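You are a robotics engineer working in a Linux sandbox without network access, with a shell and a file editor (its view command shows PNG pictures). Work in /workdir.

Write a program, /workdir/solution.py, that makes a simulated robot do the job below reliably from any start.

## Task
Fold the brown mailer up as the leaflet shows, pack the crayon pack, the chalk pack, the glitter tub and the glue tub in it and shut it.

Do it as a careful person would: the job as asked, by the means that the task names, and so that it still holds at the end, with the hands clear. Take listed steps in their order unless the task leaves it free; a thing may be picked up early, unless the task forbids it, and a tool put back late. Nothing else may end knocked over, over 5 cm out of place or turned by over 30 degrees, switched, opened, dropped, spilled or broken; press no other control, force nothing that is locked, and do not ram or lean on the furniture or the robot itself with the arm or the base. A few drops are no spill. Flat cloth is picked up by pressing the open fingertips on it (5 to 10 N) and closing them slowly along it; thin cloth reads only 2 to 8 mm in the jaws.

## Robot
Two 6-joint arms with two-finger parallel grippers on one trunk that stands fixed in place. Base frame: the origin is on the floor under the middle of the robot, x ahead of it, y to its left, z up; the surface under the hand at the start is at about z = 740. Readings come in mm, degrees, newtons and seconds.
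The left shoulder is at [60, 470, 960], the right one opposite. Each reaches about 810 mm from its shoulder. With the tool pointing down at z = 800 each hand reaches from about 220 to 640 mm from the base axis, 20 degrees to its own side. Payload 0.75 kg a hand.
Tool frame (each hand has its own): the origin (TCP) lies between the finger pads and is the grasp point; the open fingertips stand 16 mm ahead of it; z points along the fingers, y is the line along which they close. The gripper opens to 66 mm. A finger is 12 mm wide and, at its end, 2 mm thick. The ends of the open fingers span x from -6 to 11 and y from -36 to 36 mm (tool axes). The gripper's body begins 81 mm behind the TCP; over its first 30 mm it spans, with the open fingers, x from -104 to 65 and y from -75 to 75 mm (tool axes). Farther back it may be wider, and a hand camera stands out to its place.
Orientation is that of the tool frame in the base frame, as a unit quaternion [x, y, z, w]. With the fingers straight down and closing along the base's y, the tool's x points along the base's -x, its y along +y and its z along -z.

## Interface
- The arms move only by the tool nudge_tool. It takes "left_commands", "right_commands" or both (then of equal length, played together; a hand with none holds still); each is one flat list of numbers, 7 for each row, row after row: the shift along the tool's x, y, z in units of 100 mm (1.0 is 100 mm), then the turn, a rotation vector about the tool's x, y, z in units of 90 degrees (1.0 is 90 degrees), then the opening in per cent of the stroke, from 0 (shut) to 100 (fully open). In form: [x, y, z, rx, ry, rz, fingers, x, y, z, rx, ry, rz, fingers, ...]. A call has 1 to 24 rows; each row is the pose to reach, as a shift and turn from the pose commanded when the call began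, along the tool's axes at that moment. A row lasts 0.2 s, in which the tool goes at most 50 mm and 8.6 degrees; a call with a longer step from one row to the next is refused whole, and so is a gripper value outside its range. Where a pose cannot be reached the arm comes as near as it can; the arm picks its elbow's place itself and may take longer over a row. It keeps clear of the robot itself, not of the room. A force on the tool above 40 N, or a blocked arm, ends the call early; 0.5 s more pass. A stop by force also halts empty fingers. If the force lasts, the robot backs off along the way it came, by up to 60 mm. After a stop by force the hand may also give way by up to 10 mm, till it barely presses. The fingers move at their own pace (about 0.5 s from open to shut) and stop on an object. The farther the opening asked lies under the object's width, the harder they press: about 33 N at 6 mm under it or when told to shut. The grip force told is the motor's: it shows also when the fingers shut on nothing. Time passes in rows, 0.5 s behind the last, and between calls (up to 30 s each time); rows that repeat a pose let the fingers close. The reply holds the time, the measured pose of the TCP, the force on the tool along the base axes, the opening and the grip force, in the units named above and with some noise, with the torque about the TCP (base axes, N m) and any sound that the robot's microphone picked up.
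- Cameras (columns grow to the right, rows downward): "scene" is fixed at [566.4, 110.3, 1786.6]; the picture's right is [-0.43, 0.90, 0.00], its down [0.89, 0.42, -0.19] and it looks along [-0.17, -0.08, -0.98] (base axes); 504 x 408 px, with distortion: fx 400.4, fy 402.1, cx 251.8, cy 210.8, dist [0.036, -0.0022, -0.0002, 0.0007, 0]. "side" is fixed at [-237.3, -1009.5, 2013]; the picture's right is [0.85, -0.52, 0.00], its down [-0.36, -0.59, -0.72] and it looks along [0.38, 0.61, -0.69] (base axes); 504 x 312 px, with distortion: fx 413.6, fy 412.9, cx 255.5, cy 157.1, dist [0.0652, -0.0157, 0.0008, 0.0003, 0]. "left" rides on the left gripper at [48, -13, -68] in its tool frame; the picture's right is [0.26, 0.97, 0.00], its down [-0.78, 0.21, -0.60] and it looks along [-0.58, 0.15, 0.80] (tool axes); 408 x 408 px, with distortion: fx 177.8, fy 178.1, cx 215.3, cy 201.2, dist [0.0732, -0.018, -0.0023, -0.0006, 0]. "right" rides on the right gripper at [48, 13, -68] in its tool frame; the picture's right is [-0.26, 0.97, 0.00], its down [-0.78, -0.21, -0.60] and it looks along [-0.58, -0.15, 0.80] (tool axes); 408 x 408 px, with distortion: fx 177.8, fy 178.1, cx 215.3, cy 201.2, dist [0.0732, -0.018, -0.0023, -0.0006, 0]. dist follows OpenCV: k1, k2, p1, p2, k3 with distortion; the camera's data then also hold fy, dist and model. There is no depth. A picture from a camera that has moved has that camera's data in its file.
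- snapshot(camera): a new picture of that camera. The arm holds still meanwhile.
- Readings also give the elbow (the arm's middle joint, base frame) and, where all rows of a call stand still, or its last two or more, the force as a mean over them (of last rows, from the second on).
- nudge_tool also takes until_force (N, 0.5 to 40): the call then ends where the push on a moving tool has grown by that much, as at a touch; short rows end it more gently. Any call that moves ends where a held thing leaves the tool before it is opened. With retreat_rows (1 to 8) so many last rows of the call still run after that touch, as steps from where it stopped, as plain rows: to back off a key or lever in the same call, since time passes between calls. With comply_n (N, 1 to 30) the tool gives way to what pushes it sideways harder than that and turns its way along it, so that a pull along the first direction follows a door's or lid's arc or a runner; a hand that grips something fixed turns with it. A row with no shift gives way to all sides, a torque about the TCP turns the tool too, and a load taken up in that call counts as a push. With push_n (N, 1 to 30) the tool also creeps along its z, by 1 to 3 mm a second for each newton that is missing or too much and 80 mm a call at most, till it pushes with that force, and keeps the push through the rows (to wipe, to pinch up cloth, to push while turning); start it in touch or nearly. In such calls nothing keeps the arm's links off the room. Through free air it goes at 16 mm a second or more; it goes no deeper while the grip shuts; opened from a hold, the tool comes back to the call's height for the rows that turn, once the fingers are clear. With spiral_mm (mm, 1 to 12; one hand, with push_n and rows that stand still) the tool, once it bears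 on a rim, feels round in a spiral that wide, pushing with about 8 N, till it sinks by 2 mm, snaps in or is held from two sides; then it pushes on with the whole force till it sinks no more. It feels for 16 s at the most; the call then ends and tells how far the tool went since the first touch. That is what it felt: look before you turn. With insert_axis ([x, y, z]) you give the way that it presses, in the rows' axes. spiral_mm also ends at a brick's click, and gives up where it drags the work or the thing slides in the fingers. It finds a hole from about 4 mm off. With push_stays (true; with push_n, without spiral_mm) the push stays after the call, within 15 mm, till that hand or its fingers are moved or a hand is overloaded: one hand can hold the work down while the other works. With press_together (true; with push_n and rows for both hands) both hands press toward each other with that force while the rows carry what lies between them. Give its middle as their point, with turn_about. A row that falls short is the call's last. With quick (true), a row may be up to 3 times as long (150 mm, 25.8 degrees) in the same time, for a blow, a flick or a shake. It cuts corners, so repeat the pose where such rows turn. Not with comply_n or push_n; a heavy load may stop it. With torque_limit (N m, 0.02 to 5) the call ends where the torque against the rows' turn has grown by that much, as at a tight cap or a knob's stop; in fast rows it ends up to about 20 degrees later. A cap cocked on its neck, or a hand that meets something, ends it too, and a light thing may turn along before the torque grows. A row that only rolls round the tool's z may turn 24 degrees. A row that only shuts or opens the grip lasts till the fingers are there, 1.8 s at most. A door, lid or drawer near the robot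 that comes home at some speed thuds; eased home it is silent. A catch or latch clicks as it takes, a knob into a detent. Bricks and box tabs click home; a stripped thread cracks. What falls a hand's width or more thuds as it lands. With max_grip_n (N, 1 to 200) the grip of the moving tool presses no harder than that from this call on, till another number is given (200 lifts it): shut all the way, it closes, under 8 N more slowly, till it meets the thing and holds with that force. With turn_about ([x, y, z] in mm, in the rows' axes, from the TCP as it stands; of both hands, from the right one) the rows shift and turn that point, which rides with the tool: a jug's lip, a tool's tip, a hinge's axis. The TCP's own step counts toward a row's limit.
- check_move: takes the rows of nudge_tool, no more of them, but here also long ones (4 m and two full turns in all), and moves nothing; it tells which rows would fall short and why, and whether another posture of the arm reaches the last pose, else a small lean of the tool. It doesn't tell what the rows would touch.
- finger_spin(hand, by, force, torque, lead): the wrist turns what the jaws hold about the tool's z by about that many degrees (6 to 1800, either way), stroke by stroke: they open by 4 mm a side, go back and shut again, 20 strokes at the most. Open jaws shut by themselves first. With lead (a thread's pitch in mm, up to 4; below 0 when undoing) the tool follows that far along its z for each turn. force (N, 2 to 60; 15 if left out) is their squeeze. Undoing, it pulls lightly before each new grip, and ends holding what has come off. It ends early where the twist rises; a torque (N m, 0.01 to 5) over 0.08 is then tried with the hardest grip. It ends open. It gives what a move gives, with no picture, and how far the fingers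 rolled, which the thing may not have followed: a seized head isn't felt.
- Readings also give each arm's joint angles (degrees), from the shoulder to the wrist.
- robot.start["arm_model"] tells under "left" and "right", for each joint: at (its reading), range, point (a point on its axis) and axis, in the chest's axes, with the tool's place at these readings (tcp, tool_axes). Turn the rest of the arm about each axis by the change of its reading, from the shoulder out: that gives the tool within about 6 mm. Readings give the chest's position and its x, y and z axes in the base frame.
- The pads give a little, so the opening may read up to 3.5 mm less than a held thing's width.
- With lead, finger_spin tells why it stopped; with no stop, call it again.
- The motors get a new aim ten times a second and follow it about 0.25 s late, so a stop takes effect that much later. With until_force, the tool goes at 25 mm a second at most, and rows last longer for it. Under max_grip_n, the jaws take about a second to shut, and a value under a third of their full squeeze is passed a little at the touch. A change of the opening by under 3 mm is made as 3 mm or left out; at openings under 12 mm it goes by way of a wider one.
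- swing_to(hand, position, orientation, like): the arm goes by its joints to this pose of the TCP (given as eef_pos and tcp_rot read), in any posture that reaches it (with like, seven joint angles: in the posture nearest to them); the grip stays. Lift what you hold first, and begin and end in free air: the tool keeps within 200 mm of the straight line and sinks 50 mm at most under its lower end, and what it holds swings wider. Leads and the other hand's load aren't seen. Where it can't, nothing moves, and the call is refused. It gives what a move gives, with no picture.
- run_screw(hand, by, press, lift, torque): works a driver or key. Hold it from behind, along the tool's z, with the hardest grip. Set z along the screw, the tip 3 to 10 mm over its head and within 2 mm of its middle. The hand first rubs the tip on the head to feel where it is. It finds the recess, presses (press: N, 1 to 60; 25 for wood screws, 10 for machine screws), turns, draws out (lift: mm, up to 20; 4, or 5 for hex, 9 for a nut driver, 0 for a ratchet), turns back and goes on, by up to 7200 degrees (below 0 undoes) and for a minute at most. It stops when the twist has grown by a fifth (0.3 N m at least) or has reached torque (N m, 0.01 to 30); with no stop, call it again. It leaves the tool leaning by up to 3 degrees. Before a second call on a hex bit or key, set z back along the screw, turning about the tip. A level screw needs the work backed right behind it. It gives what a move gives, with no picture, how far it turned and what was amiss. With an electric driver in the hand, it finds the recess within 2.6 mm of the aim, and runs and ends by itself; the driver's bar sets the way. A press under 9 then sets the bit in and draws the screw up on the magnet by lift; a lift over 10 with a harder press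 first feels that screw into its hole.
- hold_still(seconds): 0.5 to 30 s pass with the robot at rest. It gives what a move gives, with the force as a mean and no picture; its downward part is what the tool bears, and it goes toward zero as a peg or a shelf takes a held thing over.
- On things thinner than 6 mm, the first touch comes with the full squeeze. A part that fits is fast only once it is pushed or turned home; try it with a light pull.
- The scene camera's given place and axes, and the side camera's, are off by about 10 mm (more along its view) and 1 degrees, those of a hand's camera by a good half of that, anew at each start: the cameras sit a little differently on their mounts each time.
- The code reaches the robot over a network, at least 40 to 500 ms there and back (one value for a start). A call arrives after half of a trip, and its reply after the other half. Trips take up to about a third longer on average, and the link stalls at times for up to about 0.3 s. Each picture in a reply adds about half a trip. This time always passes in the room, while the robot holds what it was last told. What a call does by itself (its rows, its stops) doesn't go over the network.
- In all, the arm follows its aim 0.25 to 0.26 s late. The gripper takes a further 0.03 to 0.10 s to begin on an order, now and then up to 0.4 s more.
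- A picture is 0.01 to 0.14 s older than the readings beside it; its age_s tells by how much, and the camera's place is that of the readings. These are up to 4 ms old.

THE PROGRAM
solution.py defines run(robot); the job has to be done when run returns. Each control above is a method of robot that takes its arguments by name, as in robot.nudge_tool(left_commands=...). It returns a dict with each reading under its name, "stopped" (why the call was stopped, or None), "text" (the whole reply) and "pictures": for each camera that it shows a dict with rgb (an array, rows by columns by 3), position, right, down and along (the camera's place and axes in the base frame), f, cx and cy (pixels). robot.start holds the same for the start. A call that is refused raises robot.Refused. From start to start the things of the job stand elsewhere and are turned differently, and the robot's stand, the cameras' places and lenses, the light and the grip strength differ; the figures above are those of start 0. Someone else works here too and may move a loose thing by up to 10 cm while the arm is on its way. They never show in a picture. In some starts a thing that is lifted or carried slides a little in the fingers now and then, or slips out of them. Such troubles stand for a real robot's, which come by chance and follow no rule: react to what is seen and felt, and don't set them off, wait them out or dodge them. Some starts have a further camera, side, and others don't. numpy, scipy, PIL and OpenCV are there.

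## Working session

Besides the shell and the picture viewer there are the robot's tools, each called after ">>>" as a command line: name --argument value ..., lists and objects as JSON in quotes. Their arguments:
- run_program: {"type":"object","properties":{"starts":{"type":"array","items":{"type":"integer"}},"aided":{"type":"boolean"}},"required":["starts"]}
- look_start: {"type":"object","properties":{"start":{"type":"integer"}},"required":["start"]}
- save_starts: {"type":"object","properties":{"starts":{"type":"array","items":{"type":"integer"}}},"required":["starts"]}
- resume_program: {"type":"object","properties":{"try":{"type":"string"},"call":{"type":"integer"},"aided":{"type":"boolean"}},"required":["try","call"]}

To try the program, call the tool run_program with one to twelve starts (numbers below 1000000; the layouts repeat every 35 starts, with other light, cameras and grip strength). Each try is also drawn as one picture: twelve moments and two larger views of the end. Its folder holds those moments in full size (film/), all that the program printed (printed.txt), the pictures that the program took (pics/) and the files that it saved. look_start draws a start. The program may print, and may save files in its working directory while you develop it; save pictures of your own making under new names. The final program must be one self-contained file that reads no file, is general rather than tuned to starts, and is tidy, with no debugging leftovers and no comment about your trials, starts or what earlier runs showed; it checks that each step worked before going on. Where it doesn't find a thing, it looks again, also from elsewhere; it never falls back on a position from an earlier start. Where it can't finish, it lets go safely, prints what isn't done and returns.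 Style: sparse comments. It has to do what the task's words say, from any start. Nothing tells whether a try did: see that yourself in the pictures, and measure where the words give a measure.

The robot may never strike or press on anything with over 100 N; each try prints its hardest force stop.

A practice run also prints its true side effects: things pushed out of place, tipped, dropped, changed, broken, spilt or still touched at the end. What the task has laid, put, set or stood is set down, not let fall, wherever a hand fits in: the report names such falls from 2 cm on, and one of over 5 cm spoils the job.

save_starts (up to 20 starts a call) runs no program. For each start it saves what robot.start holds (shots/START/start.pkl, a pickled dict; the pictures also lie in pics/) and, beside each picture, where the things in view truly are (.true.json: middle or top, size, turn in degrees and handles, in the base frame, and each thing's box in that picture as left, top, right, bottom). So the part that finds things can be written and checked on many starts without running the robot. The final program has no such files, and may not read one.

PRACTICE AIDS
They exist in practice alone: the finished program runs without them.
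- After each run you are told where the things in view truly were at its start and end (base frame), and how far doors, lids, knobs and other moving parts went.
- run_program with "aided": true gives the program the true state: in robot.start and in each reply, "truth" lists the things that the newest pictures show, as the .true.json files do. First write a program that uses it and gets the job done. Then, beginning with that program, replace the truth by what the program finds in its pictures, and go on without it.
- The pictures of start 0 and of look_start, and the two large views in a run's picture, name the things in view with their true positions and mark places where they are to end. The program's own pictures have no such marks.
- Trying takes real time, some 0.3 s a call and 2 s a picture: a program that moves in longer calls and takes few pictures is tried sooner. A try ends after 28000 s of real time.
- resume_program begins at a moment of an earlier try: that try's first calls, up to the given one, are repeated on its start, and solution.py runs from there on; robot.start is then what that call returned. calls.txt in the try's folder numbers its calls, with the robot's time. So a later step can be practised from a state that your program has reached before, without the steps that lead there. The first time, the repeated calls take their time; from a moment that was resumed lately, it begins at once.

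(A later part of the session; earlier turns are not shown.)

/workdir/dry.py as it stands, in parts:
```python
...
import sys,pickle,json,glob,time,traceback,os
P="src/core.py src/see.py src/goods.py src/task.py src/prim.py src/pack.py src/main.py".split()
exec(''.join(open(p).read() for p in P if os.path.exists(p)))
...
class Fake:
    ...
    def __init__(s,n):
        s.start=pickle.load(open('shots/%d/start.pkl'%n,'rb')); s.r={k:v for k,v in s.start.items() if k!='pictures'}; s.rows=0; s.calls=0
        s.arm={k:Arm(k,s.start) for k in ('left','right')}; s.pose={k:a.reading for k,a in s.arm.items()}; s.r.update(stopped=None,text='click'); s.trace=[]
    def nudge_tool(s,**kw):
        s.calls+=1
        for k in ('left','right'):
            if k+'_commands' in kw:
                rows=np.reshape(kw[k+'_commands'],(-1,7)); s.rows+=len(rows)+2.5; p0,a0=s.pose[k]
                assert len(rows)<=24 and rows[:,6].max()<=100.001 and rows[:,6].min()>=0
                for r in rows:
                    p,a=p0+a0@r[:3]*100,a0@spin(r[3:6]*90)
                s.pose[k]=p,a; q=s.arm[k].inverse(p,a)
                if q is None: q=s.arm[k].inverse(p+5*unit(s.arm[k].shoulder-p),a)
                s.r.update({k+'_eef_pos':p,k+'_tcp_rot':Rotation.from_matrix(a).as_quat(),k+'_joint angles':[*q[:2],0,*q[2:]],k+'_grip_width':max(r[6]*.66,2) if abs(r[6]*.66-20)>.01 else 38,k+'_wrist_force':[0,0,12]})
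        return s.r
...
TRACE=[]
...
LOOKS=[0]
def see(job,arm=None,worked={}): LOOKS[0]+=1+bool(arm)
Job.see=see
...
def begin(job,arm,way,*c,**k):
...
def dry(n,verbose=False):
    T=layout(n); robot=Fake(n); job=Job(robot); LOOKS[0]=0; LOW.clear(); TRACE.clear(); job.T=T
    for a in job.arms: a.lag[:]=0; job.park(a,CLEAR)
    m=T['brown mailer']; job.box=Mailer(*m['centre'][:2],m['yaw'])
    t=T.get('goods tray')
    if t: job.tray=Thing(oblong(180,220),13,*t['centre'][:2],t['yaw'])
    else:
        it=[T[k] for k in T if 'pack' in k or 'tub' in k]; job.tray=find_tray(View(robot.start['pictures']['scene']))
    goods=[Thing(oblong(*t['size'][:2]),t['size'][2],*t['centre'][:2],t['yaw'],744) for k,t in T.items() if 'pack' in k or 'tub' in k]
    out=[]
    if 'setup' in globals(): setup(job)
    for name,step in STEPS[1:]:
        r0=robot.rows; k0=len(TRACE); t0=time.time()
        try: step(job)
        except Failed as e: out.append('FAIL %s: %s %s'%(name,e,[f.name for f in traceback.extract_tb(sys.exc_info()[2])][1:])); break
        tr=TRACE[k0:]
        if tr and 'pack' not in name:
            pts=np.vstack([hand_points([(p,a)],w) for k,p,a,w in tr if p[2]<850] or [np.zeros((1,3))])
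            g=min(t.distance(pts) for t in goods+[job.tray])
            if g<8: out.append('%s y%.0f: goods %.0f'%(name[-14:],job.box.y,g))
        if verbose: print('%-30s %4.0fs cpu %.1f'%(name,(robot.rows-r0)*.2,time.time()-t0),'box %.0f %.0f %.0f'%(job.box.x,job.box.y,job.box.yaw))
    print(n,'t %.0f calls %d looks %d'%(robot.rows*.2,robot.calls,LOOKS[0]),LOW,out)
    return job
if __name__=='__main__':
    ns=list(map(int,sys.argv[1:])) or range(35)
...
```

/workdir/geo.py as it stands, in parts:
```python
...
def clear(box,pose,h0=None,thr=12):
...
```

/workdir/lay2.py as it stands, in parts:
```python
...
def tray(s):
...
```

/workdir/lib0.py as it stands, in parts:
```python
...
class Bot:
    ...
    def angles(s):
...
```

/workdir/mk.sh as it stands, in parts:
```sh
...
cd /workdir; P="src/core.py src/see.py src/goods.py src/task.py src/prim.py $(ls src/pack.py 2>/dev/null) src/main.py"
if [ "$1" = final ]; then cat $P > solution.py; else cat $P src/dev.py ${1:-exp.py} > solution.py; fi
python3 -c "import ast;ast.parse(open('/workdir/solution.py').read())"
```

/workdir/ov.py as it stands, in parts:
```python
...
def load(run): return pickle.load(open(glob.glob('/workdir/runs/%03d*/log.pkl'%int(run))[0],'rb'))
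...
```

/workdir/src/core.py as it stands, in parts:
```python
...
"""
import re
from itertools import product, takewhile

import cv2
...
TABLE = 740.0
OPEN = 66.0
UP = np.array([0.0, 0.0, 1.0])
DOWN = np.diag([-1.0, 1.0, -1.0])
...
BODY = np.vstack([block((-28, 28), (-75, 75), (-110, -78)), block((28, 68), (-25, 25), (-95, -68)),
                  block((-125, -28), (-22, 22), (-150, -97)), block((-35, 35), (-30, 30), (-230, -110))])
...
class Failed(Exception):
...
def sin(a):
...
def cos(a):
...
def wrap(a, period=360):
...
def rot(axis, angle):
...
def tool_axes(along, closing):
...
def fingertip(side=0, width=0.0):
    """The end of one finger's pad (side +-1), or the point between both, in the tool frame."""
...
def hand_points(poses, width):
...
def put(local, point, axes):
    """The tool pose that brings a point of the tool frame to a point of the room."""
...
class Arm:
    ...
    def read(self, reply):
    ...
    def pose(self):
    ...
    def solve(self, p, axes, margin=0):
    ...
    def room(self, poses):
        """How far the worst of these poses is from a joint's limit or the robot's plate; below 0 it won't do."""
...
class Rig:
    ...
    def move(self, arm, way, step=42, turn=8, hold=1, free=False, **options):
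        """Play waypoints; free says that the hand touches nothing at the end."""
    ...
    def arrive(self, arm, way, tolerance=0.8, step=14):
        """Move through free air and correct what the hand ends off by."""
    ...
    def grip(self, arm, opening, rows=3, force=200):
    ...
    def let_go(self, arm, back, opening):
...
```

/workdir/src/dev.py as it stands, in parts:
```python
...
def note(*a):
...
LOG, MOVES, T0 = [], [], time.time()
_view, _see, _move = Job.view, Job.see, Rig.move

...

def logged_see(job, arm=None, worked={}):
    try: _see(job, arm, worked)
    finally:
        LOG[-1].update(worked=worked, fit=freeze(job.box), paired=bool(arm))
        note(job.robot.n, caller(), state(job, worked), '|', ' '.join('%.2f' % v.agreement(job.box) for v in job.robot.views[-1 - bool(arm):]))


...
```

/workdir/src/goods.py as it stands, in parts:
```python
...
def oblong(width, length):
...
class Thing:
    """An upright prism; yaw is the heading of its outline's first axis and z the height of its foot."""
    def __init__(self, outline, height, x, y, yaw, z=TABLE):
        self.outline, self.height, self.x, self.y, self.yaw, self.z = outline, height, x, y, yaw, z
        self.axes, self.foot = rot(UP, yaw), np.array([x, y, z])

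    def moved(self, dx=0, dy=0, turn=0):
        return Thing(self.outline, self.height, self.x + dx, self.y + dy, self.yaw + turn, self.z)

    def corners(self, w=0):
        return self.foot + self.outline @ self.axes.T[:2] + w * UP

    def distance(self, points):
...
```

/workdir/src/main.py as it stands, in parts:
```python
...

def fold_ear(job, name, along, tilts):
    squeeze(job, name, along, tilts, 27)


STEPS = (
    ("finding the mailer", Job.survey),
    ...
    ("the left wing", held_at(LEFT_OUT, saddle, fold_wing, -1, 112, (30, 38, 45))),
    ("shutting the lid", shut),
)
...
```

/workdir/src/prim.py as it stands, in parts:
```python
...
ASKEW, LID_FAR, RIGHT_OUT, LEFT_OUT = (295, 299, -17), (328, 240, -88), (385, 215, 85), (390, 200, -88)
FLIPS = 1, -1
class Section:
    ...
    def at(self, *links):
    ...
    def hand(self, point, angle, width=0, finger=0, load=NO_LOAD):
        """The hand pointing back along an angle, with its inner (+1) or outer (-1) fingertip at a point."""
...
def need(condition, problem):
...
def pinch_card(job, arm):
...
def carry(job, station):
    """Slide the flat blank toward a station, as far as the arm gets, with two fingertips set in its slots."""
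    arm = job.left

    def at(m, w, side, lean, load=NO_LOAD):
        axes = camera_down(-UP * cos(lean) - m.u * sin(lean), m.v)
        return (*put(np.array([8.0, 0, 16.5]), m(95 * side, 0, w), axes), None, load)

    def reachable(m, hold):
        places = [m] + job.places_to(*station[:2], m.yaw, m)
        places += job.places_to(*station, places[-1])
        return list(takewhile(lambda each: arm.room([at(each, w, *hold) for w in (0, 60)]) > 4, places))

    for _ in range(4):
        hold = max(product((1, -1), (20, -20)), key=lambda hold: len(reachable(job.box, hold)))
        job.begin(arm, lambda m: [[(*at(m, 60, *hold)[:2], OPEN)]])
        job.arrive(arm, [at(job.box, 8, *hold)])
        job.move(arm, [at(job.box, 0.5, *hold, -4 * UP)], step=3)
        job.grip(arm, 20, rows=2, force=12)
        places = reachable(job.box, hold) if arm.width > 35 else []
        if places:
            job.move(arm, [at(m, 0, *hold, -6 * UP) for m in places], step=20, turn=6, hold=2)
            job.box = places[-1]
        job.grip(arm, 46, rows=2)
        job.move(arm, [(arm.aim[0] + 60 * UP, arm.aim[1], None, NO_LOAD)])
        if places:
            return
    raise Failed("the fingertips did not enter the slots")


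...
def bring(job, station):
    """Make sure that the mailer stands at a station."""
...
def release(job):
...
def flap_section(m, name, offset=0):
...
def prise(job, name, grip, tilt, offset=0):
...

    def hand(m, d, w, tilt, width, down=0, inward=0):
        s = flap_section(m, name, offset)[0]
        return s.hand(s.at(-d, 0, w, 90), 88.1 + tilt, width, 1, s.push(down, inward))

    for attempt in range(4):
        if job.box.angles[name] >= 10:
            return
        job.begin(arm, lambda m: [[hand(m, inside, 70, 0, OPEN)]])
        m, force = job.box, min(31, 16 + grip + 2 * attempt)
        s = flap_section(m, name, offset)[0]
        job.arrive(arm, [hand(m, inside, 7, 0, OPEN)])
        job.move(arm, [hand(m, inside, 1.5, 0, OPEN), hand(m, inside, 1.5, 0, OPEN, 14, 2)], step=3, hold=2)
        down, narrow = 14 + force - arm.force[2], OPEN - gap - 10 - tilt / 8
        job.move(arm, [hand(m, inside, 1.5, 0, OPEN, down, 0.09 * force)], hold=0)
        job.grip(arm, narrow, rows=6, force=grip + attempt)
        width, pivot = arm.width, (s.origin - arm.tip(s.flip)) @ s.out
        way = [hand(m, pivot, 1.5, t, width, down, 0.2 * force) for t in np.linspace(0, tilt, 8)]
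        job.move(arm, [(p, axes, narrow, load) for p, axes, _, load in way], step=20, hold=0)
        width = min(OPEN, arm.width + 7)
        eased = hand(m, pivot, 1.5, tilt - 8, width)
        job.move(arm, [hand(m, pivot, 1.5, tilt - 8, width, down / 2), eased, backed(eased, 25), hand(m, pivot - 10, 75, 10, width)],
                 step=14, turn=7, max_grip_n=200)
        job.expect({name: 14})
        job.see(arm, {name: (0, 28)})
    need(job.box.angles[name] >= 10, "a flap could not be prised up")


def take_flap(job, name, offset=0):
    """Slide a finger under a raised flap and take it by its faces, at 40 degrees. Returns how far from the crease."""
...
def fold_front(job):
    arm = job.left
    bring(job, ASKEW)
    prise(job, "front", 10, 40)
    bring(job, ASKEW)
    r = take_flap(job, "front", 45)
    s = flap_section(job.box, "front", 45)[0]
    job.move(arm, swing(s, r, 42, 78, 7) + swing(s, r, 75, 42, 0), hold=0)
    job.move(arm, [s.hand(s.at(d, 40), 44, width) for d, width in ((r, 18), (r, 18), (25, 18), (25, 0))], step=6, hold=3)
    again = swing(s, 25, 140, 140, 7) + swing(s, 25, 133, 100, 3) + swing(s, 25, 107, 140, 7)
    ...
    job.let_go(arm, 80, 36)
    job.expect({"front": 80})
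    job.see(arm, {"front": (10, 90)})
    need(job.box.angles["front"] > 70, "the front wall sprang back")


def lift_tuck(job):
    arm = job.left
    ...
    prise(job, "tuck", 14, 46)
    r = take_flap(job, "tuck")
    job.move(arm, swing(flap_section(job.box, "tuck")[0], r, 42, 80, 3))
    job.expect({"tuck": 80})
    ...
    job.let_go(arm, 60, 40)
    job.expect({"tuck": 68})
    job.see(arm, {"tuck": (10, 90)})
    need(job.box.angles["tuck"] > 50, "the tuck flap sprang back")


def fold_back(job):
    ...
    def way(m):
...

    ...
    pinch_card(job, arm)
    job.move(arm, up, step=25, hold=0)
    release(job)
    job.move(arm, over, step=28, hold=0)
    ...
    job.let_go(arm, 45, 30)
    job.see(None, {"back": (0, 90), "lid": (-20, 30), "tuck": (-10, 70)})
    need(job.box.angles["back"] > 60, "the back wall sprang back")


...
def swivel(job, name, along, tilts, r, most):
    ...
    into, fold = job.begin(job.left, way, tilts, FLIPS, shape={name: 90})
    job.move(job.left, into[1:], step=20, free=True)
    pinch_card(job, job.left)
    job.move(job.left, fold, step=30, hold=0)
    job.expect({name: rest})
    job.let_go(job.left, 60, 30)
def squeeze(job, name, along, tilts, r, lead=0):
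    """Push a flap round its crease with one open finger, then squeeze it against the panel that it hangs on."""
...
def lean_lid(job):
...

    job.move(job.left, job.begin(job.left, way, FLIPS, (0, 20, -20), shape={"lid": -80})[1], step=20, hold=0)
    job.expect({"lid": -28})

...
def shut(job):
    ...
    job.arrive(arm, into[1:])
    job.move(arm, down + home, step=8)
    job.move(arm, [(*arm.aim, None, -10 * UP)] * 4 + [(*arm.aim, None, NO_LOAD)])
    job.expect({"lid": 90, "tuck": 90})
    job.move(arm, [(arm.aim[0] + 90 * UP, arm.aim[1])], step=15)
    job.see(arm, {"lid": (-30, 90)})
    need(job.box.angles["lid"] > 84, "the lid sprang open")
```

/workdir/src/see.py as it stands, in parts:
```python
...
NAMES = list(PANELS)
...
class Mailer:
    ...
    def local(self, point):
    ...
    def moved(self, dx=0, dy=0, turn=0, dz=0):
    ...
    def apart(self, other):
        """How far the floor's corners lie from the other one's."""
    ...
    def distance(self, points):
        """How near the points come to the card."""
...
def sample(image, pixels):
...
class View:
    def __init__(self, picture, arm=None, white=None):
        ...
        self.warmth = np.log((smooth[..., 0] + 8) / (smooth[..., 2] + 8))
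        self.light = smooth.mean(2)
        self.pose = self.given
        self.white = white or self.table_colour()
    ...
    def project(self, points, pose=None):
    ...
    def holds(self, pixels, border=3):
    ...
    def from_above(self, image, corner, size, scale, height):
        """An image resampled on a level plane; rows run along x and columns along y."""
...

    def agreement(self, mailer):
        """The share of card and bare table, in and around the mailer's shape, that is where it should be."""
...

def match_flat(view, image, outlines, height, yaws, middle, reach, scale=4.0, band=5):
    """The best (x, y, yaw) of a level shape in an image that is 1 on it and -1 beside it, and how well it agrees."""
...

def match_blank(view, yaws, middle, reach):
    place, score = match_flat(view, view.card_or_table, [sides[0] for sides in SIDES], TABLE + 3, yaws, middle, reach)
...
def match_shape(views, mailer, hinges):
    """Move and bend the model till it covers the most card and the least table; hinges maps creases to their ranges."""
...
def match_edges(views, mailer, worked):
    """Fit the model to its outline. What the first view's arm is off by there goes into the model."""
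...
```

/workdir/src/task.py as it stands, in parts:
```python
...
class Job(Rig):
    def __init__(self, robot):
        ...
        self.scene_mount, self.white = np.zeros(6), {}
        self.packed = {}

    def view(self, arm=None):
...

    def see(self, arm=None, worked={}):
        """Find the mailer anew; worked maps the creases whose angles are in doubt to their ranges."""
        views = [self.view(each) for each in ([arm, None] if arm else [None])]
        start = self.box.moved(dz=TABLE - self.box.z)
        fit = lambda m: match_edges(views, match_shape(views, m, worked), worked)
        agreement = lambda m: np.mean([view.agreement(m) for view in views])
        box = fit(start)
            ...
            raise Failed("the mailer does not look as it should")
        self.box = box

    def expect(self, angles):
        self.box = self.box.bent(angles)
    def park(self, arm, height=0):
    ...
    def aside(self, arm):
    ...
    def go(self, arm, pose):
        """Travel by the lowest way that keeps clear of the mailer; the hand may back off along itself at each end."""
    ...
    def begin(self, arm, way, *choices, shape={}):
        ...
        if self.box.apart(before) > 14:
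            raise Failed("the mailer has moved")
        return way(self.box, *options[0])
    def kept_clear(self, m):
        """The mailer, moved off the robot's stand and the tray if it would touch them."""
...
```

View /workdir/runs/089_start27/film.png

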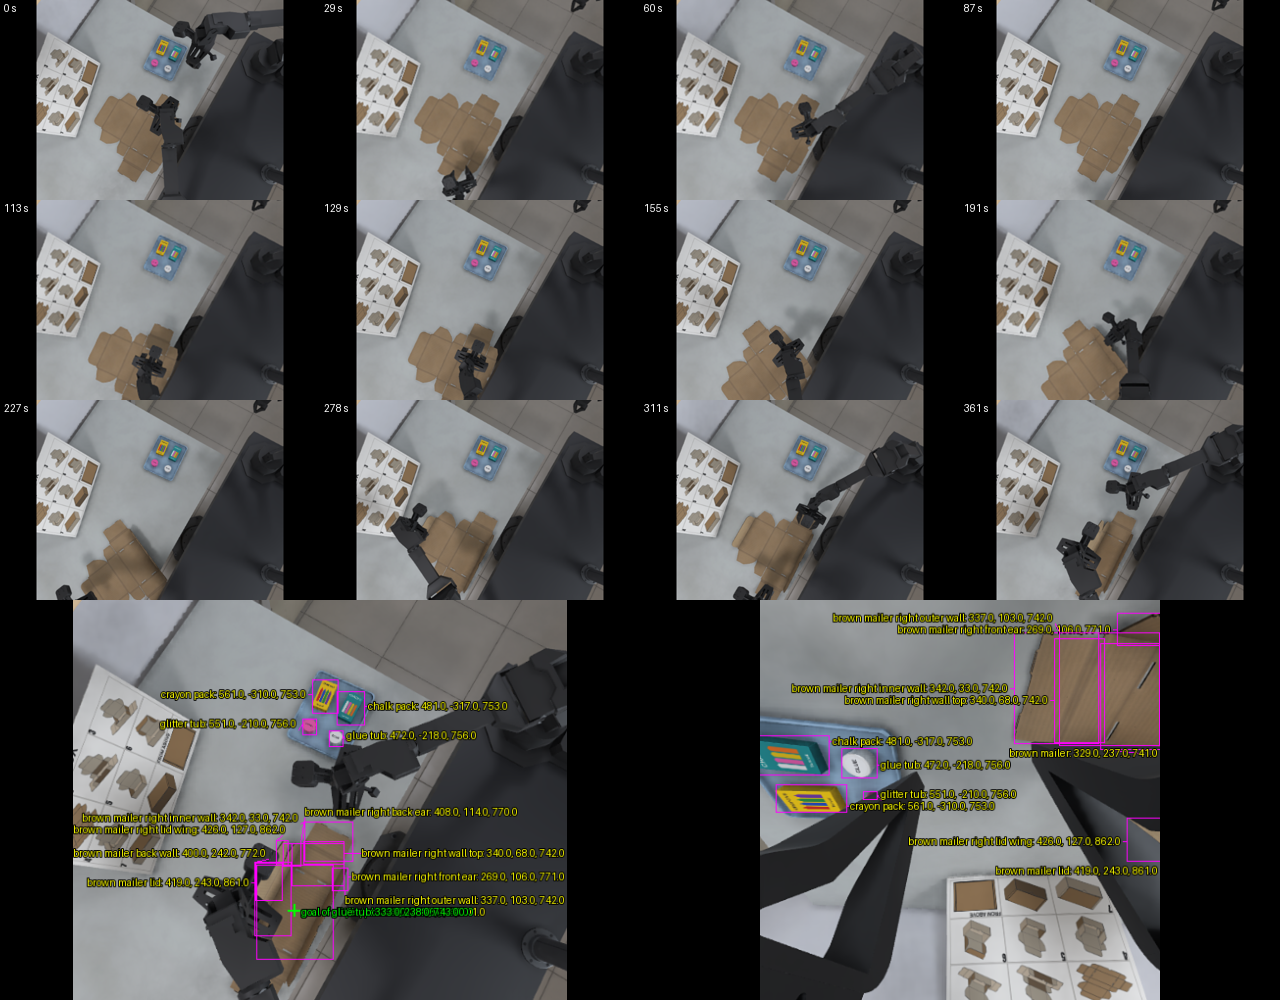

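```bash
cd /workdir; cat > tmp/d2.py <<'E'
import sys; sys.argv=['x']
src=open('dry.py').read().replace("if __name__=='__main__':","if 0:"); exec(src)
STEPS=STEPS[:1]+(('c',lambda job:bring(job,ASKEW)),)
job=dry(27)
L=job.left
for k,p,a,w in TRACE:
    if abs(w-20)<.1 and p[2]<770: print(p,L.solve(p,a),'%.0f'%L.room([(p,a)]))
E
python3 tmp/d2.py | tail -32
```

```text
[381. 225. 758.] [ 35.  26. 124.  24.  12. -38.] 6
[393. 229. 758.] [ 34.  26. 122.  20.  13. -31.] 7
[404. 233. 758.] [ 33.  27. 121.  16.  13. -25.] 7
[414. 237. 758.] [ 32.  28. 119.  12.  13. -19.] 7
[423. 241. 758.] [ 31.  28. 118.   8.  14. -12.] 8
[431. 246. 758.] [ 31.  29. 117.   4.  14.  -6.] 8
[439. 250. 758.] [ 30.  29. 116.  -0.  15.   0.] 9
[444. 255. 758.] [ 30.  29. 115.  -4.  15.   6.] 9
[450. 260. 758.] [ 29.  30. 115.  -7.  16.  12.] 10
[454. 265. 758.] [ 29.  30. 115. -11.  16.  18.] 10
[457. 271. 758.] [ 28.  30. 114. -14.  16.  24.] 10
[457. 271. 758.] [ 28.  30. 114. -14.  16.  24.] 10
[457. 271. 758.] [ 28.  30. 114. -14.  16.  24.] 10
[329. 208. 758.] [ 39.  24. 129.  44.  14. -72.] 8
[334. 211. 758.] [ 39.  24. 128.  42.  14. -68.] 8
[339. 213. 758.] [ 38.  24. 128.  40.  13. -63.] 7
[347. 216. 758.] [ 38.  24. 128.  37.  12. -57.] 6
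[355. 218. 758.] [ 37.  24. 127.  33.  12. -51.] 6
[368. 222. 758.] [ 36.  25. 125.  29.  12. -44.] 6
[381. 225. 758.] [ 35.  26. 124.  24.  12. -38.] 6
[393. 229. 758.] [ 34.  26. 122.  20.  13. -31.] 7
[404. 233. 758.] [ 33.  27. 121.  16.  13. -25.] 7
[414. 237. 758.] [ 32.  28. 119.  12.  13. -19.] 7
[423. 241. 758.] [ 31.  28. 118.   8.  14. -12.] 8
[431. 246. 758.] [ 31.  29. 117.   4.  14.  -6.] 8
[439. 250. 758.] [ 30.  29. 116.  -0.  15.   0.] 9
[444. 255. 758.] [ 30.  29. 115.  -4.  15.   6.] 9
[450. 260. 758.] [ 29.  30. 115.  -7.  16.  12.] 10
[454. 265. 758.] [ 29.  30. 115. -11.  16.  18.] 10
[457. 271. 758.] [ 28.  30. 114. -14.  16.  24.] 10
[457. 271. 758.] [ 28.  30. 114. -14.  16.  24.] 10
[457. 271. 758.] [ 28.  30. 114. -14.  16.  24.] 10
```

```bash
cd /workdir; cat > tmp/c1.py <<'E'
import sys; sys.argv=['x']
src=open('dry.py').read().replace("if __name__=='__main__':","if 0:"); exec(src)
np.set_printoptions(precision=2,suppress=True)
st={}
for n in range(35):
    S=pickle.load(open('shots/%d/start.pkl'%n,'rb'))
    for cam in ('scene','right','left'):
        v=View(S['pictures'][cam]); d=json.load(open('shots/%d/pics/000_%s.true.json'%(n,cam)))['things']
        sm=cv2.GaussianBlur(v.rgb.astype(np.float32),(0,0),.7)+8; g=np.log(sm[...,1]/np.sqrt(sm[...,0]*sm[...,2]))
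        for t in d:
            if t['name'].split()[-1] in('pack','tub'):
                c=np.array(t['centre']); a=rot(UP,t['yaw']); l,tp,r,b=t['box']
                px=np.array([(l+r)/2,(tp+b)/2]); off=px-v.project(c)
                pts=[(0,34),(0,-35),(18,0),(-18,0),(12,34),(-12,-35)] if 'pack' in t['name'] else [(11,0),(0,11),(-11,0),(0,-11),(8,8),(-8,-8)]
                P=v.project(c+np.array([a@[x,y,t['size'][2]/2] for x,y in pts]))+off
                if np.abs(off).max()>25 or not v.holds(P).all(): continue
                f=np.array([np.median(sample(v.warmth,P))-v.white[0],np.median(sample(g,P)),np.median(sample(v.light,P))/v.white[1]])
                if f[2]>.4: st.setdefault((t['name'],cam=='scene'),[]).append(f)
for k,f in sorted(st.items()): print(k,len(f),*np.percentile(f,(0,10,50,90,100),axis=0).T)
E
python3 tmp/c1.py; python3 mont.py 089_start17 143 150 0.8 4; ls runs/089_start17/pics | tail -12 | tr '\n' ' '
```

```text
150_scene.json 150_scene.png 153_right.json 153_right.png 154_scene.json 154_scene.png 161_left.json 161_left.png 162_scene.json 162_scene.png 175_scene.json 175_scene.png Traceback (most recent call last):
  File "/workdir/tmp/c1.py", line 12, in <module>
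    c=np.array(t['centre']); a=rot(UP,t['yaw']); l,tp,r,b=t['box']
                                                          ~^^^^^^^
KeyError: 'box'
```

```bash
cd /workdir; sed -i "s/in('pack','tub'):/in('pack','tub') and 'box' in t:/" tmp/c1.py; python3 tmp/c1.py; python3 - <<'E'
import pickle,cv2,numpy as np
ims=[]
for n in (1,5,9,14,20,26):
    S=pickle.load(open('/workdir/shots/%d/start.pkl'%n,'rb')); ims.append(S['pictures']['right']['rgb'])
cv2.imwrite('/workdir/tmp/a.png',np.vstack([np.hstack(ims[:3]),np.hstack(ims[3:])])[...,::-1])
E
```

```text
('chalk pack', False) 33 [-1.07 -0.94 -0.66 -0.52 -0.45] [0.23 0.27 0.34 0.49 0.55] [0.5  0.55 0.64 0.75 0.81]
('chalk pack', True) 35 [-0.77 -0.71 -0.61 -0.3  -0.13] [0.   0.08 0.31 0.37 0.4 ] [0.48 0.57 0.63 0.68 0.74]
('crayon pack', False) 35 [0.99 1.37 1.5  1.67 1.85] [0.36 0.49 0.58 0.66 0.76] [0.44 0.69 0.77 0.84 0.9 ]
('crayon pack', True) 33 [-0.    0.15  1.16  1.36  1.45] [0.   0.06 0.42 0.53 0.58] [0.48 0.63 0.73 0.82 0.88]
('glitter tub', False) 38 [-0.09  0.25  0.3   0.32  0.36] [-0.69 -0.68 -0.63 -0.55  0.01] [0.4  0.78 0.9  0.97 1.19]
('glitter tub', True) 34 [0.02 0.12 0.27 0.31 0.33] [-0.68 -0.64 -0.58 -0.24 -0.1 ] [0.42 0.79 0.88 1.07 1.24]
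('glue tub', False) 44 [-0.08 -0.02  0.01  0.03  0.09] [-0.01 -0.    0.01  0.03  0.03] [0.65 1.03 1.21 1.3  1.41]
('glue tub', True) 34 [-0.05 -0.01  0.01  0.03  0.07] [-0.02 -0.    0.01  0.03  0.03] [0.96 1.08 1.17 1.25 1.33]
```

View /workdir/tmp/a.png

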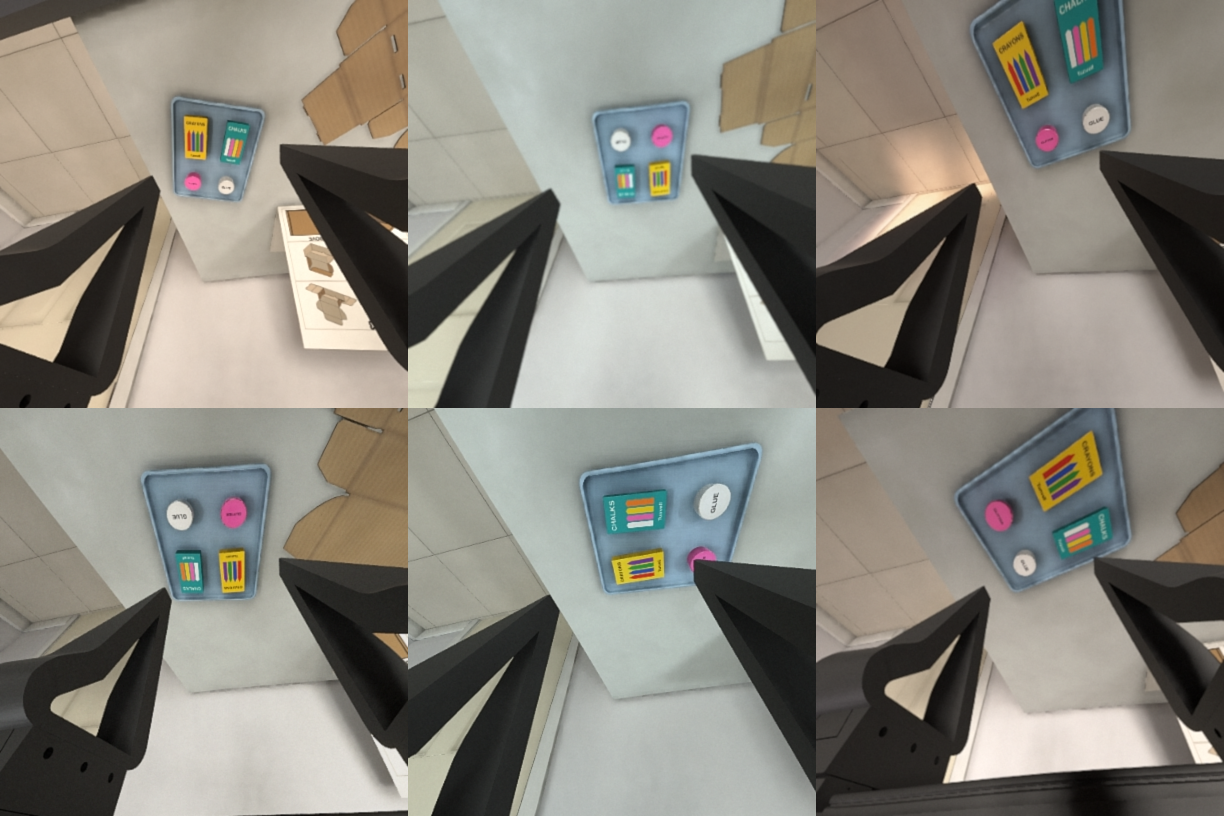

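```bash
cd /workdir; python3 - <<'E'
s=open('src/see.py').read()
s=s.replace('''        self.light = smooth.mean(2)
''','''        self.green = np.log((smooth[..., 1] + 8) / (smooth[..., 2] + 8)) - self.warmth / 2
        self.light = smooth.mean(2)
''')
s=s.replace('''    def agreement(self''','''    def leave_out(self, points):
        """Take no account of the part of the picture that these points span."""
        if np.all((points - self.pose[0]) @ self.pose[1][:, 2] > 15):
            cv2.fillConvexPoly(self.card, cv2.convexHull(np.int32(self.project(points) / 2)), 0)

    def agreement(self''')
a=s.index('def match_flat'); b=s.index('def match_blank')
s=s[:a]+'''def match_flat(view, image, outlines, height, yaws, middle, reach, scale=4.0, band=5, depth=0):
    """The best (x, y, yaw) of a level shape in an image that is 1 on it and -1 beside it, and how well it agrees.

    The sides that show below a shape with a depth count neither way.
    """
    skirt = (view.pose[0][:2] - middle[:2]) * depth / (view.pose[0][2] - height + depth)
    half = int((max(np.linalg.norm(outline, axis=1).max() for outline in outlines) + np.abs(skirt).max()) / scale) + band + 2
    steps = half + int(reach / scale)
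    corner = np.array(middle[:2]) - steps * scale
    seen, ring = view.from_above(image, corner, (2 * steps + 1,) * 2, scale, height), np.ones((2 * band + 1,) * 2)
    best = -np.inf, None
    for yaw in yaws:
        top, whole = np.zeros((2, 2 * half + 1, 2 * half + 1), np.uint8)
        for outline in outlines:
            spots = outline @ rot(UP, yaw)[:2, :2].T
            for mask, points in ((top, spots), (whole, np.vstack([spots, spots + skirt]))):
                cv2.fillConvexPoly(mask, cv2.convexHull(np.int32((points[:, ::-1] / scale + half) * 16)), 1, shift=4)
        pattern = cv2.erode(top, ring) * -0.6 + top + whole - cv2.dilate(whole, ring)
        score = cv2.matchTemplate(seen, pattern.astype(np.float32), cv2.TM_CCORR) / np.abs(pattern).sum()
        i, j = np.unravel_index(score.argmax(), score.shape)
        if score[i, j] > best[0]:
            best = score[i, j], (*(corner + scale * (np.array([i, j]) + half)), yaw)
    return best[::-1]


'''+s[b:]
open('src/see.py','w').write(s)

s=open('src/goods.py').read()
s=s.replace('''    def moved(self, dx=0, dy=0, turn=0):
        return Thing(self.outline, self.height, self.x + dx, self.y + dy, self.yaw + turn, self.z)

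    def corners(self, w=0):
        return self.foot + self.outline @ self.axes.T[:2] + w * UP
''','''    def at(self, x, y, z, yaw):
        return Thing(self.outline, self.height, x, y, yaw, z)

    def corners(self, grown=1.0):
        ring = self.foot + grown * self.outline @ self.axes.T[:2]
        return np.vstack([ring, ring + self.height * UP])
''')
s=s.replace('''        self.axes, self.foot = rot(UP, yaw), np.array([x, y, z])
''','''        self.axes, self.foot = rot(UP, yaw), np.array([x, y, z], float)
        self.width, self.round = np.ptp(outline[:, 0]), len(outline) > 4
''')
s+='''

PACK = Thing(oblong(44, 82), 18, 0, 0, 0)
TUB = Thing(np.array([(19 * cos(a), 19 * sin(a)) for a in range(0, 360, 15)]), 25, 0, 0, 0)
GOODS = {"crayon pack": PACK, "chalk pack": PACK, "glitter tub": TUB, "glue tub": TUB}


def colour_map(view, name):
    """1 where a view has this thing's colour, -1 where it has another and 0 where it is dark."""
    warmth, green, lit = view.warmth - view.white[0], view.green, view.light > 0.3 * view.white[1]
    if name == "crayon pack":
        likeness = np.minimum((warmth - 0.8) / 0.2, (green - 0.25) / 0.08)
    elif name == "chalk pack":
        likeness = np.minimum((-warmth - 0.28) / 0.12, (green - 0.16) / 0.06)
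    elif name == "glitter tub":
        likeness = (-green - 0.28) / 0.12
    else:
        around = cv2.medianBlur(np.uint8(np.where(lit, view.light, view.white[1])), 151 if view.arm else 41)
        likeness = np.minimum((view.light / (around + 1.0) - 1.07) / 0.04, (0.13 - np.hypot(warmth, green)) / 0.04)
    return np.float32(np.clip(likeness, -1, 1) * lit)


def find_good(view, name, near, reach):
    """The thing as a view shows it within reach of where it is expected, or None."""
    image, (x, y, yaw) = colour_map(view, name), (near.x, near.y, near.yaw)
    for turns, reach, scale, band in ((range(-90, 90, 10), reach, 2.0, 3), (range(-7, 8), 6, 1.0, 5)):
        (x, y, yaw), score = match_flat(view, image, [near.outline], near.z + near.height, yaw + np.array([0] if near.round else turns),
                                        np.array([x, y]), reach, scale, band, near.height)
    return near.at(x, y, near.z, yaw) if score > 0.3 else None
'''
open('src/goods.py','w').write(s)

s=open('src/task.py').read()
s=s.replace('''        self.packed = {}
''','''        self.goods, self.doubts = {}, {}
''')
s=s.replace('''    def see(self, arm=None, worked={}):
        """Find the mailer anew; worked maps the creases whose angles are in doubt to their ranges."""
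        views = [self.view(each) for each in ([arm, None] if arm else [None])]
        start = self.box.moved(dz=TABLE - self.box.z)
        fit = lambda m: match_edges(views, match_shape(views, m, worked), worked)
''','''    def see(self, arm=None):
        """Find the mailer anew, and the angles of the creases that are in doubt. Returns the nearest view."""
        views = [self.view(each) for each in ([arm, None] if arm else [None])]
        for view, thing in product(views, self.goods.values()):
            view.leave_out(thing.corners(1.25))
        start = self.box.moved(dz=TABLE - self.box.z)
        fit = lambda m: match_edges(views, match_shape(views, m, self.doubts), self.doubts)
''')
s=s.replace('''        self.box = box

''','''        self.box, self.doubts = box, {} if arm else self.doubts
        return views[0]

''')
open('src/task.py','w').write(s)

s=open('src/prim.py').read()
s=s.replace("at(m, 0, *hold, -6 * UP)","at(m, 1, *hold, -2 * UP)")
s=s.replace('''        job.begin(arm, lambda m: [[hand(m, inside, 70, 0, OPEN)]])
        m, force = job.box, min(31, 16 + grip + 2 * attempt)
''','''        job.begin(arm, lambda m: [[hand(m, inside, 70, 0, OPEN)]])
        if job.box.angles[name] >= 10:
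            return
        m, force, job.doubts = job.box, min(28, 16 + grip + attempt), {name: (0, 35)}
''')
s=s.replace("job.see(arm, {name: (0, 28)})","job.see(arm)")
s=s.replace('''    s = flap_section(job.box, "front", 45)[0]
''','''    s, job.doubts = flap_section(job.box, "front", 45)[0], {"front": (10, 90)}
''')
s=s.replace('job.see(arm, {"front": (10, 90)})','job.see(arm)')
s=s.replace('''    r = take_flap(job, "tuck")
''','''    r, job.doubts = take_flap(job, "tuck"), {"tuck": (10, 90)}
''')
s=s.replace('job.see(arm, {"tuck": (10, 90)})','job.see(arm)').replace('job.expect({"tuck": 68})','job.expect({"tuck": 62})')
s=s.replace('''    job.move(arm, up, step=25, hold=0)
''','''    job.doubts = {"back": (0, 90), "lid": (-20, 30), "tuck": (-10, 70)}
    job.move(arm, up, step=25, hold=0)
''')
s=s.replace('''job.see(None, {"back": (0, 90), "lid": (-20, 30), "tuck": (-10, 70)})''','job.see(arm)')
s=s.replace('''    job.move(arm, down + home, step=8)
''','''    job.doubts = {"lid": (-30, 90)}
    job.move(arm, down + home, step=8)
''').replace('job.see(arm, {"lid": (-30, 90)})','job.see(arm)')
s=s.replace('''    job.move(job.left, into[1:], step=20, free=True)
    pinch_card(job, job.left)
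''','''    job.move(job.left, into[1:], step=20, free=True)
    pinch_card(job, job.left)
    job.doubts = {name: (0, 90)}
''')
s=s.replace('''    job.move(job.left, job.begin(job.left, way, FLIPS, (0, 20, -20), shape={"lid": -80})[1], step=20, hold=0)
''','''    push, job.doubts = job.begin(job.left, way, FLIPS, (0, 20, -20), shape={"lid": -80})[1], {"lid": (-45, 10)}
    job.move(job.left, push, step=20, hold=0)
''')
open('src/prim.py','w').write(s)

s=open('src/main.py').read()
s=s.replace('''def fold_ear(job, name, along, tilts):
    squeeze(job, name, along, tilts, 27)


''','')
s=s.replace('''    ("shutting the lid"''','''    *((f"packing the {name}", partial(pack, name=name)) for name in GOODS),
    ("shutting the lid"''')
open('src/main.py','w').write(s)
s=open('src/core.py').read()
s=s.replace("import re\n","import re\nfrom functools import partial\n")
open('src/core.py','w').write(s)
s=open('src/dev.py').read()
s=s.replace('''def logged_see(job, arm=None, worked={}):
    try: _see(job, arm, worked)''','''def logged_see(job, arm=None):
    worked = dict(job.doubts)
    try: return _see(job, arm)''')
s=s.replace('''Job.view, Job.see''','''_find = find_good
def find_good(view, name, near, reach):
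    t = _find(view, name, near, reach); T = [e for e in LOG[-3:] if e['picture'] is view.picture][-1]['truth'].get(name)
    note(' ', 'find', name[:5], view.arm.name[0] if view.arm else 's', t and '(%.0f %.0f %.0f)' % (t.x, t.y, t.yaw),
         T and (t and 'd %.0f %.0f %.0f %.0f' % (*(t.foot + UP * t.height / 2 - T['centre']), 0 if t.round else wrap(t.yaw - T['yaw'], 180)) or T['centre']), T and T['tilt'] or '')
    return t


Job.view, Job.see''')
open('src/dev.py','w').write(s)
E
cat > src/pack.py <<'E'


# ---------------------------------------------------------------- packing

# Where each thing comes down in the mailer and where it is let go, as (u, v). The chalk pack nudges the crayon pack aside.
SLOTS = {"crayon pack": ((-44, 4), (-44, 4)), "chalk pack": ((14, 4), (-5, 4)),
         "glitter tub": ((47, 26), (47, 26)), "glue tub": ((47, -16), (47, -16))}
GRIP_DEPTH = 12


def in_mailer(job, thing):
    return np.all(np.abs(job.box.local(thing.foot)[:2]) < (90, 58))


def standing(job, thing, x, y, yaw):
    """The thing on what lies under a place: the mailer's floor, the tray or the table."""
    there = thing.at(x, y, TABLE, yaw)
    return thing.at(x, y, job.box.z + 3 if in_mailer(job, there) else TABLE + 4 * (job.tray.distance(there.foot) < 0), yaw)


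def in_slot(job, name, which, turn=0):
    return GOODS[name].at(*job.box(*SLOTS[name][which], 3), job.box.yaw + turn)


def grasp(thing, tilt, lift=0, width=None, along=0):
    """The hand across a thing's width, leaning along its length."""
    across, length = thing.axes[:, 0], thing.axes[:, 1]
    point = thing.foot + along * length + (thing.height - GRIP_DEPTH + lift) * UP
    return (*put(fingertip(), point, tool_axes(length * sin(tilt) - UP * cos(tilt), across)), width)


def carrying_way(job, start, end, tilt):
    """Low over the table and the other goods, and only higher near the mailer."""
    turn = wrap(end.yaw - start.yaw)
    n = int(max(np.linalg.norm(end.foot - start.foot) / 25, abs(turn) / 7)) + 2
    places = [start.at(*(start.foot + (end.foot - start.foot) * t), start.yaw + turn * t) for t in np.arange(n + 1) / n]
    near = [in_mailer(job, each) or job.box.distance(each.corners()) < 45 for each in places]
    return [grasp(each, tilt, TABLE + (78 if high else 38) - each.z) for each, high in zip(places, near)]


def grasp_merit(job, arm, thing, tilt):
    poses = [grasp(thing, tilt, lift) for lift in (0, 40, 78)]
    room = min(arm.room(poses), 12)
    if room > 0 and job.box.distance(thing.corners()) < 160:
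        body = np.vstack([p + BODY @ axes.T for p, axes, _ in poses])
        room = min(room, job.box.distance(body) - 1, 3 * job.box.distance(hand_points(poses[:1], thing.width + 6)) + 14)
    return room


def plan_transfer(job, arm, thing, goals):
    """The best (start, goal, tilt) for taking a thing to one of the goals, or None."""
    starts = [thing.at(*thing.foot, thing.yaw + turn) for turn in range(0, 360, 30 if thing.round else 180)]
    options = []
    for tilt in (0, 10, -10, 20, -20):
        merits = [[(grasp_merit(job, arm, each, tilt), each) for each in ends] for ends in (starts, goals)]
        options += [(min(a, b) - abs(tilt) / 10 - abs(wrap(goal.yaw - start.yaw)) / 90, start, goal, tilt)
                    for (a, start), (b, goal) in product(*merits) if min(a, b) > 2]
    options.sort(key=lambda option: -option[0])
    return next((option[1:] for option in options if arm.room(carrying_way(job, *option[1:])) > 1), None)


def plan_packing(job, name, thing):
    return plan_transfer(job, job.left, thing, [in_slot(job, name, 0, turn) for turn in (0, 180)])


def plan_relay(job, name, thing):
    """A transfer by the right hand to a free place from which the left hand can pack the thing."""
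    far = lambda place: max(np.linalg.norm(np.subtract(place, arm.shoulder[:2])) for arm in job.arms)
    for (x, y), yaw in product(sorted(product(range(280, 461, 20), range(-100, 141, 20)), key=far), (90, 0, 135, 45)):
        there = standing(job, thing, x, y, yaw)
        rim = [job.tray.distance(corner * [1, 1, 0]) for corner in there.corners()]
        others = [other.distance(there.corners()) for key, other in job.goods.items() if key != name]
        if min(rim) < 22 and max(rim) > -22 or min(others, default=99) < 30 or job.box.distance(there.corners()) < 35:
            continue
        plan = plan_transfer(job, job.right, thing, [there, there.at(*there.foot, yaw + 180)])
        if plan and not in_mailer(job, there) and plan_packing(job, name, there):
            return plan
    raise Failed("there is no place that both hands reach")


def seek(job, name):
    """Look for the goods from above; for the wanted one farther off and with the hands' cameras if need be."""
    job.aside(job.left)
    job.park(job.right)
    view = job.see()
    for key, kind in GOODS.items():
        known = job.goods.pop(key, None)
        for near, reach in ((known, 30), (known or kind.at(*job.tray.foot, 0), 150), (kind.at(400, 0, TABLE, 0), 450)):
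            found = near and find_good(view, key, near, reach)
            if found:
                job.goods[key] = standing(job, found, found.x, found.y, found.yaw)
                break
    for arm, (x, y) in ((job.left, job.box(0, 0)[:2]), (job.right, (400, -250)), (job.right, (340, -30))):
        if name not in job.goods:
            job.go(arm, (np.array([x, y, TABLE + 200]), rot(UP, 45 * arm.sign) @ DOWN, OPEN))
            found = find_good(job.view(arm), name, GOODS[name].at(x, y, TABLE + 2, 0), 260)
            if found:
                job.goods[name] = standing(job, found, found.x, found.y, found.yaw)
            job.park(arm)
    need(name in job.goods, f"the {name} is not to be seen")


def pick(job, arm, name, start, tilt):
    """Look at a thing from close by and take it. Returns it as taken, or None."""
    width = start.width + 9 if in_mailer(job, start) else OPEN
    job.go(arm, grasp(start, tilt, 75, width))
    found = find_good(job.view(arm), name, start, 24)
    if not found or abs(wrap(found.yaw - start.yaw)) > 20:
        return None
    job.arrive(arm, [grasp(found, tilt, 22)], 1.5)
    job.move(arm, [grasp(found, tilt)], step=6)
    job.grip(arm, found.width - 8, rows=5, force=12)
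    if abs(arm.width - found.width + 1) < 4.5:
        return found
    job.let_go(arm, 70, width)
    return None


def transfer(job, arm, name, start, goal, tilt):
    """Take a thing to its goal. Returns whether it got there."""
    thing = pick(job, arm, name, start, tilt)
    if not thing:
        return False
    holds = lambda: arm.width > thing.width - 6
    way, end, along = carrying_way(job, thing, goal, tilt), goal, 0
    try:
        job.move(arm, way[:1], step=15)
        if holds():
            job.move(arm, way[1:], step=28, turn=7, hold=2, free=True)
        if holds() and in_mailer(job, goal):
            turn, hanging = goal.yaw - job.box.yaw, goal.at(goal.x, goal.y, TABLE + 78, goal.yaw)
            job.goods[name], before = hanging, job.box
            found = find_good(job.see(arm), name, hanging, 20)
            need(job.box.apart(before) < 25, "the mailer has moved")
            along = (hanging.foot - found.foot) @ goal.axes[:, 1] if found else 0
            goal, end = in_slot(job, name, 0, turn), in_slot(job, name, 1, turn)
            job.arrive(arm, [grasp(goal, tilt, lift, along=along) for lift in (75, 30)], 1.5)
        arrived = holds()
        if arrived:
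            job.move(arm, [grasp(each, tilt, lift, along=along) for each, lift in ((goal, 4), (end, 3), (end, -1.5))], step=7, hold=2)
    except Failed:
        if holds():
            job.move(arm, way[::-1] + [grasp(thing, tilt, -1)], step=20, hold=2)
        raise
    p, axes = arm.aim
    job.move(arm, [(p, axes, thing.width + 6)] * 4 + [(p + 85 * UP, axes)], step=15, max_grip_n=200)
    job.goods[name] = end
    return arrived


def pack(job, name):
    release(job)
    for _ in range(5):
        seek(job, name)
        thing, slot = job.goods[name], in_slot(job, name, 1)
        if np.linalg.norm(thing.corners()[:, None] - slot.corners(), axis=2).min(1).max() < 13:
            return
        plan = plan_packing(job, name, thing)
        if not plan and in_mailer(job, thing):
            return
        if not plan:
            arrived = transfer(job, job.right, name, *plan_relay(job, name, thing))
            job.park(job.right)
            plan = arrived and plan_packing(job, name, job.goods[name])
        if plan:
            transfer(job, job.left, name, *plan)
    seek(job, name)
    need(in_mailer(job, job.goods[name]), f"the {name} did not get into the mailer")
E
python3 - <<'E'
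s=open('/workdir/dry.py').read()
s=s.replace("def see(job,arm=None,worked={}): LOOKS[0]+=1+bool(arm)","def see(job,arm=None): LOOKS[0]+=1+bool(arm)\nJob.view=lambda job,arm=None:None\nREAL={}\ndef find_good(view,name,near,reach): return near if reach<25 else REAL[name]\n_tr=transfer\ndef transfer(job,arm,name,start,goal,tilt):\n    INFO.append('%s%s(%.0f %.0f %.0f t%d)'%(name[:3],arm.name[0],goal.x,goal.y,wrap(goal.yaw),tilt) if arm is job.right else '%s t%d'%(name[:3],tilt)); r=_tr(job,arm,name,start,goal,tilt); REAL[name]=job.goods[name]; return r\nINFO=[]")
s=s.replace("max(r[6]*.66,2) if","(r[6]*.66+7 if round(r[6]*.66) in (30,36) else max(r[6]*.66,2)) if")
s=s.replace("    out=[]\n","    out=[]; INFO.clear(); REAL.update({k:GOODS[k].at(*T[k]['centre'][:2],744,T[k]['yaw']) for k in GOODS})\n")
s=s.replace("if tr and 'pack' not in name:","if tr and not job.goods:")
s=s.replace("LOW,out)","LOW,out,*INFO)")
s=s.replace("for name,step in STEPS[1:]:","for name,step in STEPS[FIRST:]:").replace("THR=1","THR=1; FIRST=1")
s=s.replace("if __name__=='__main__':","""if 'pack' in sys.argv:
    sys.argv.remove('pack'); FIRST=-5
    def setup(job):
        a=dict.fromkeys(NAMES,90.); a.update({'floor':0,'lid':-27,'tuck':70,('wing',1):95,('wing',-1):95}); job.box=job.kept_clear(Mailer(*LEFT_OUT,a))
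if __name__=='__main__':""")
open('/workdir/dry.py','w').write(s)
E
python3 dry.py pack 27
```

```text
packing the crayon pack          62s cpu 0.9 box 390 200 -88
packing the chalk pack           62s cpu 1.0 box 390 200 -88
packing the glitter tub          65s cpu 2.0 box 390 200 -88
packing the glue tub             62s cpu 1.4 box 390 200 -88
shutting the lid                 20s cpu 0.4 box 390 200 -88
27 t 280 calls 111 looks 20 [] [] crar(280 0 -90 t0) cra t10 char(280 0 -90 t0) cha t10 glir(280 0 -90 t0) gli t20 glur(280 0 -90 t0) glu t0
```

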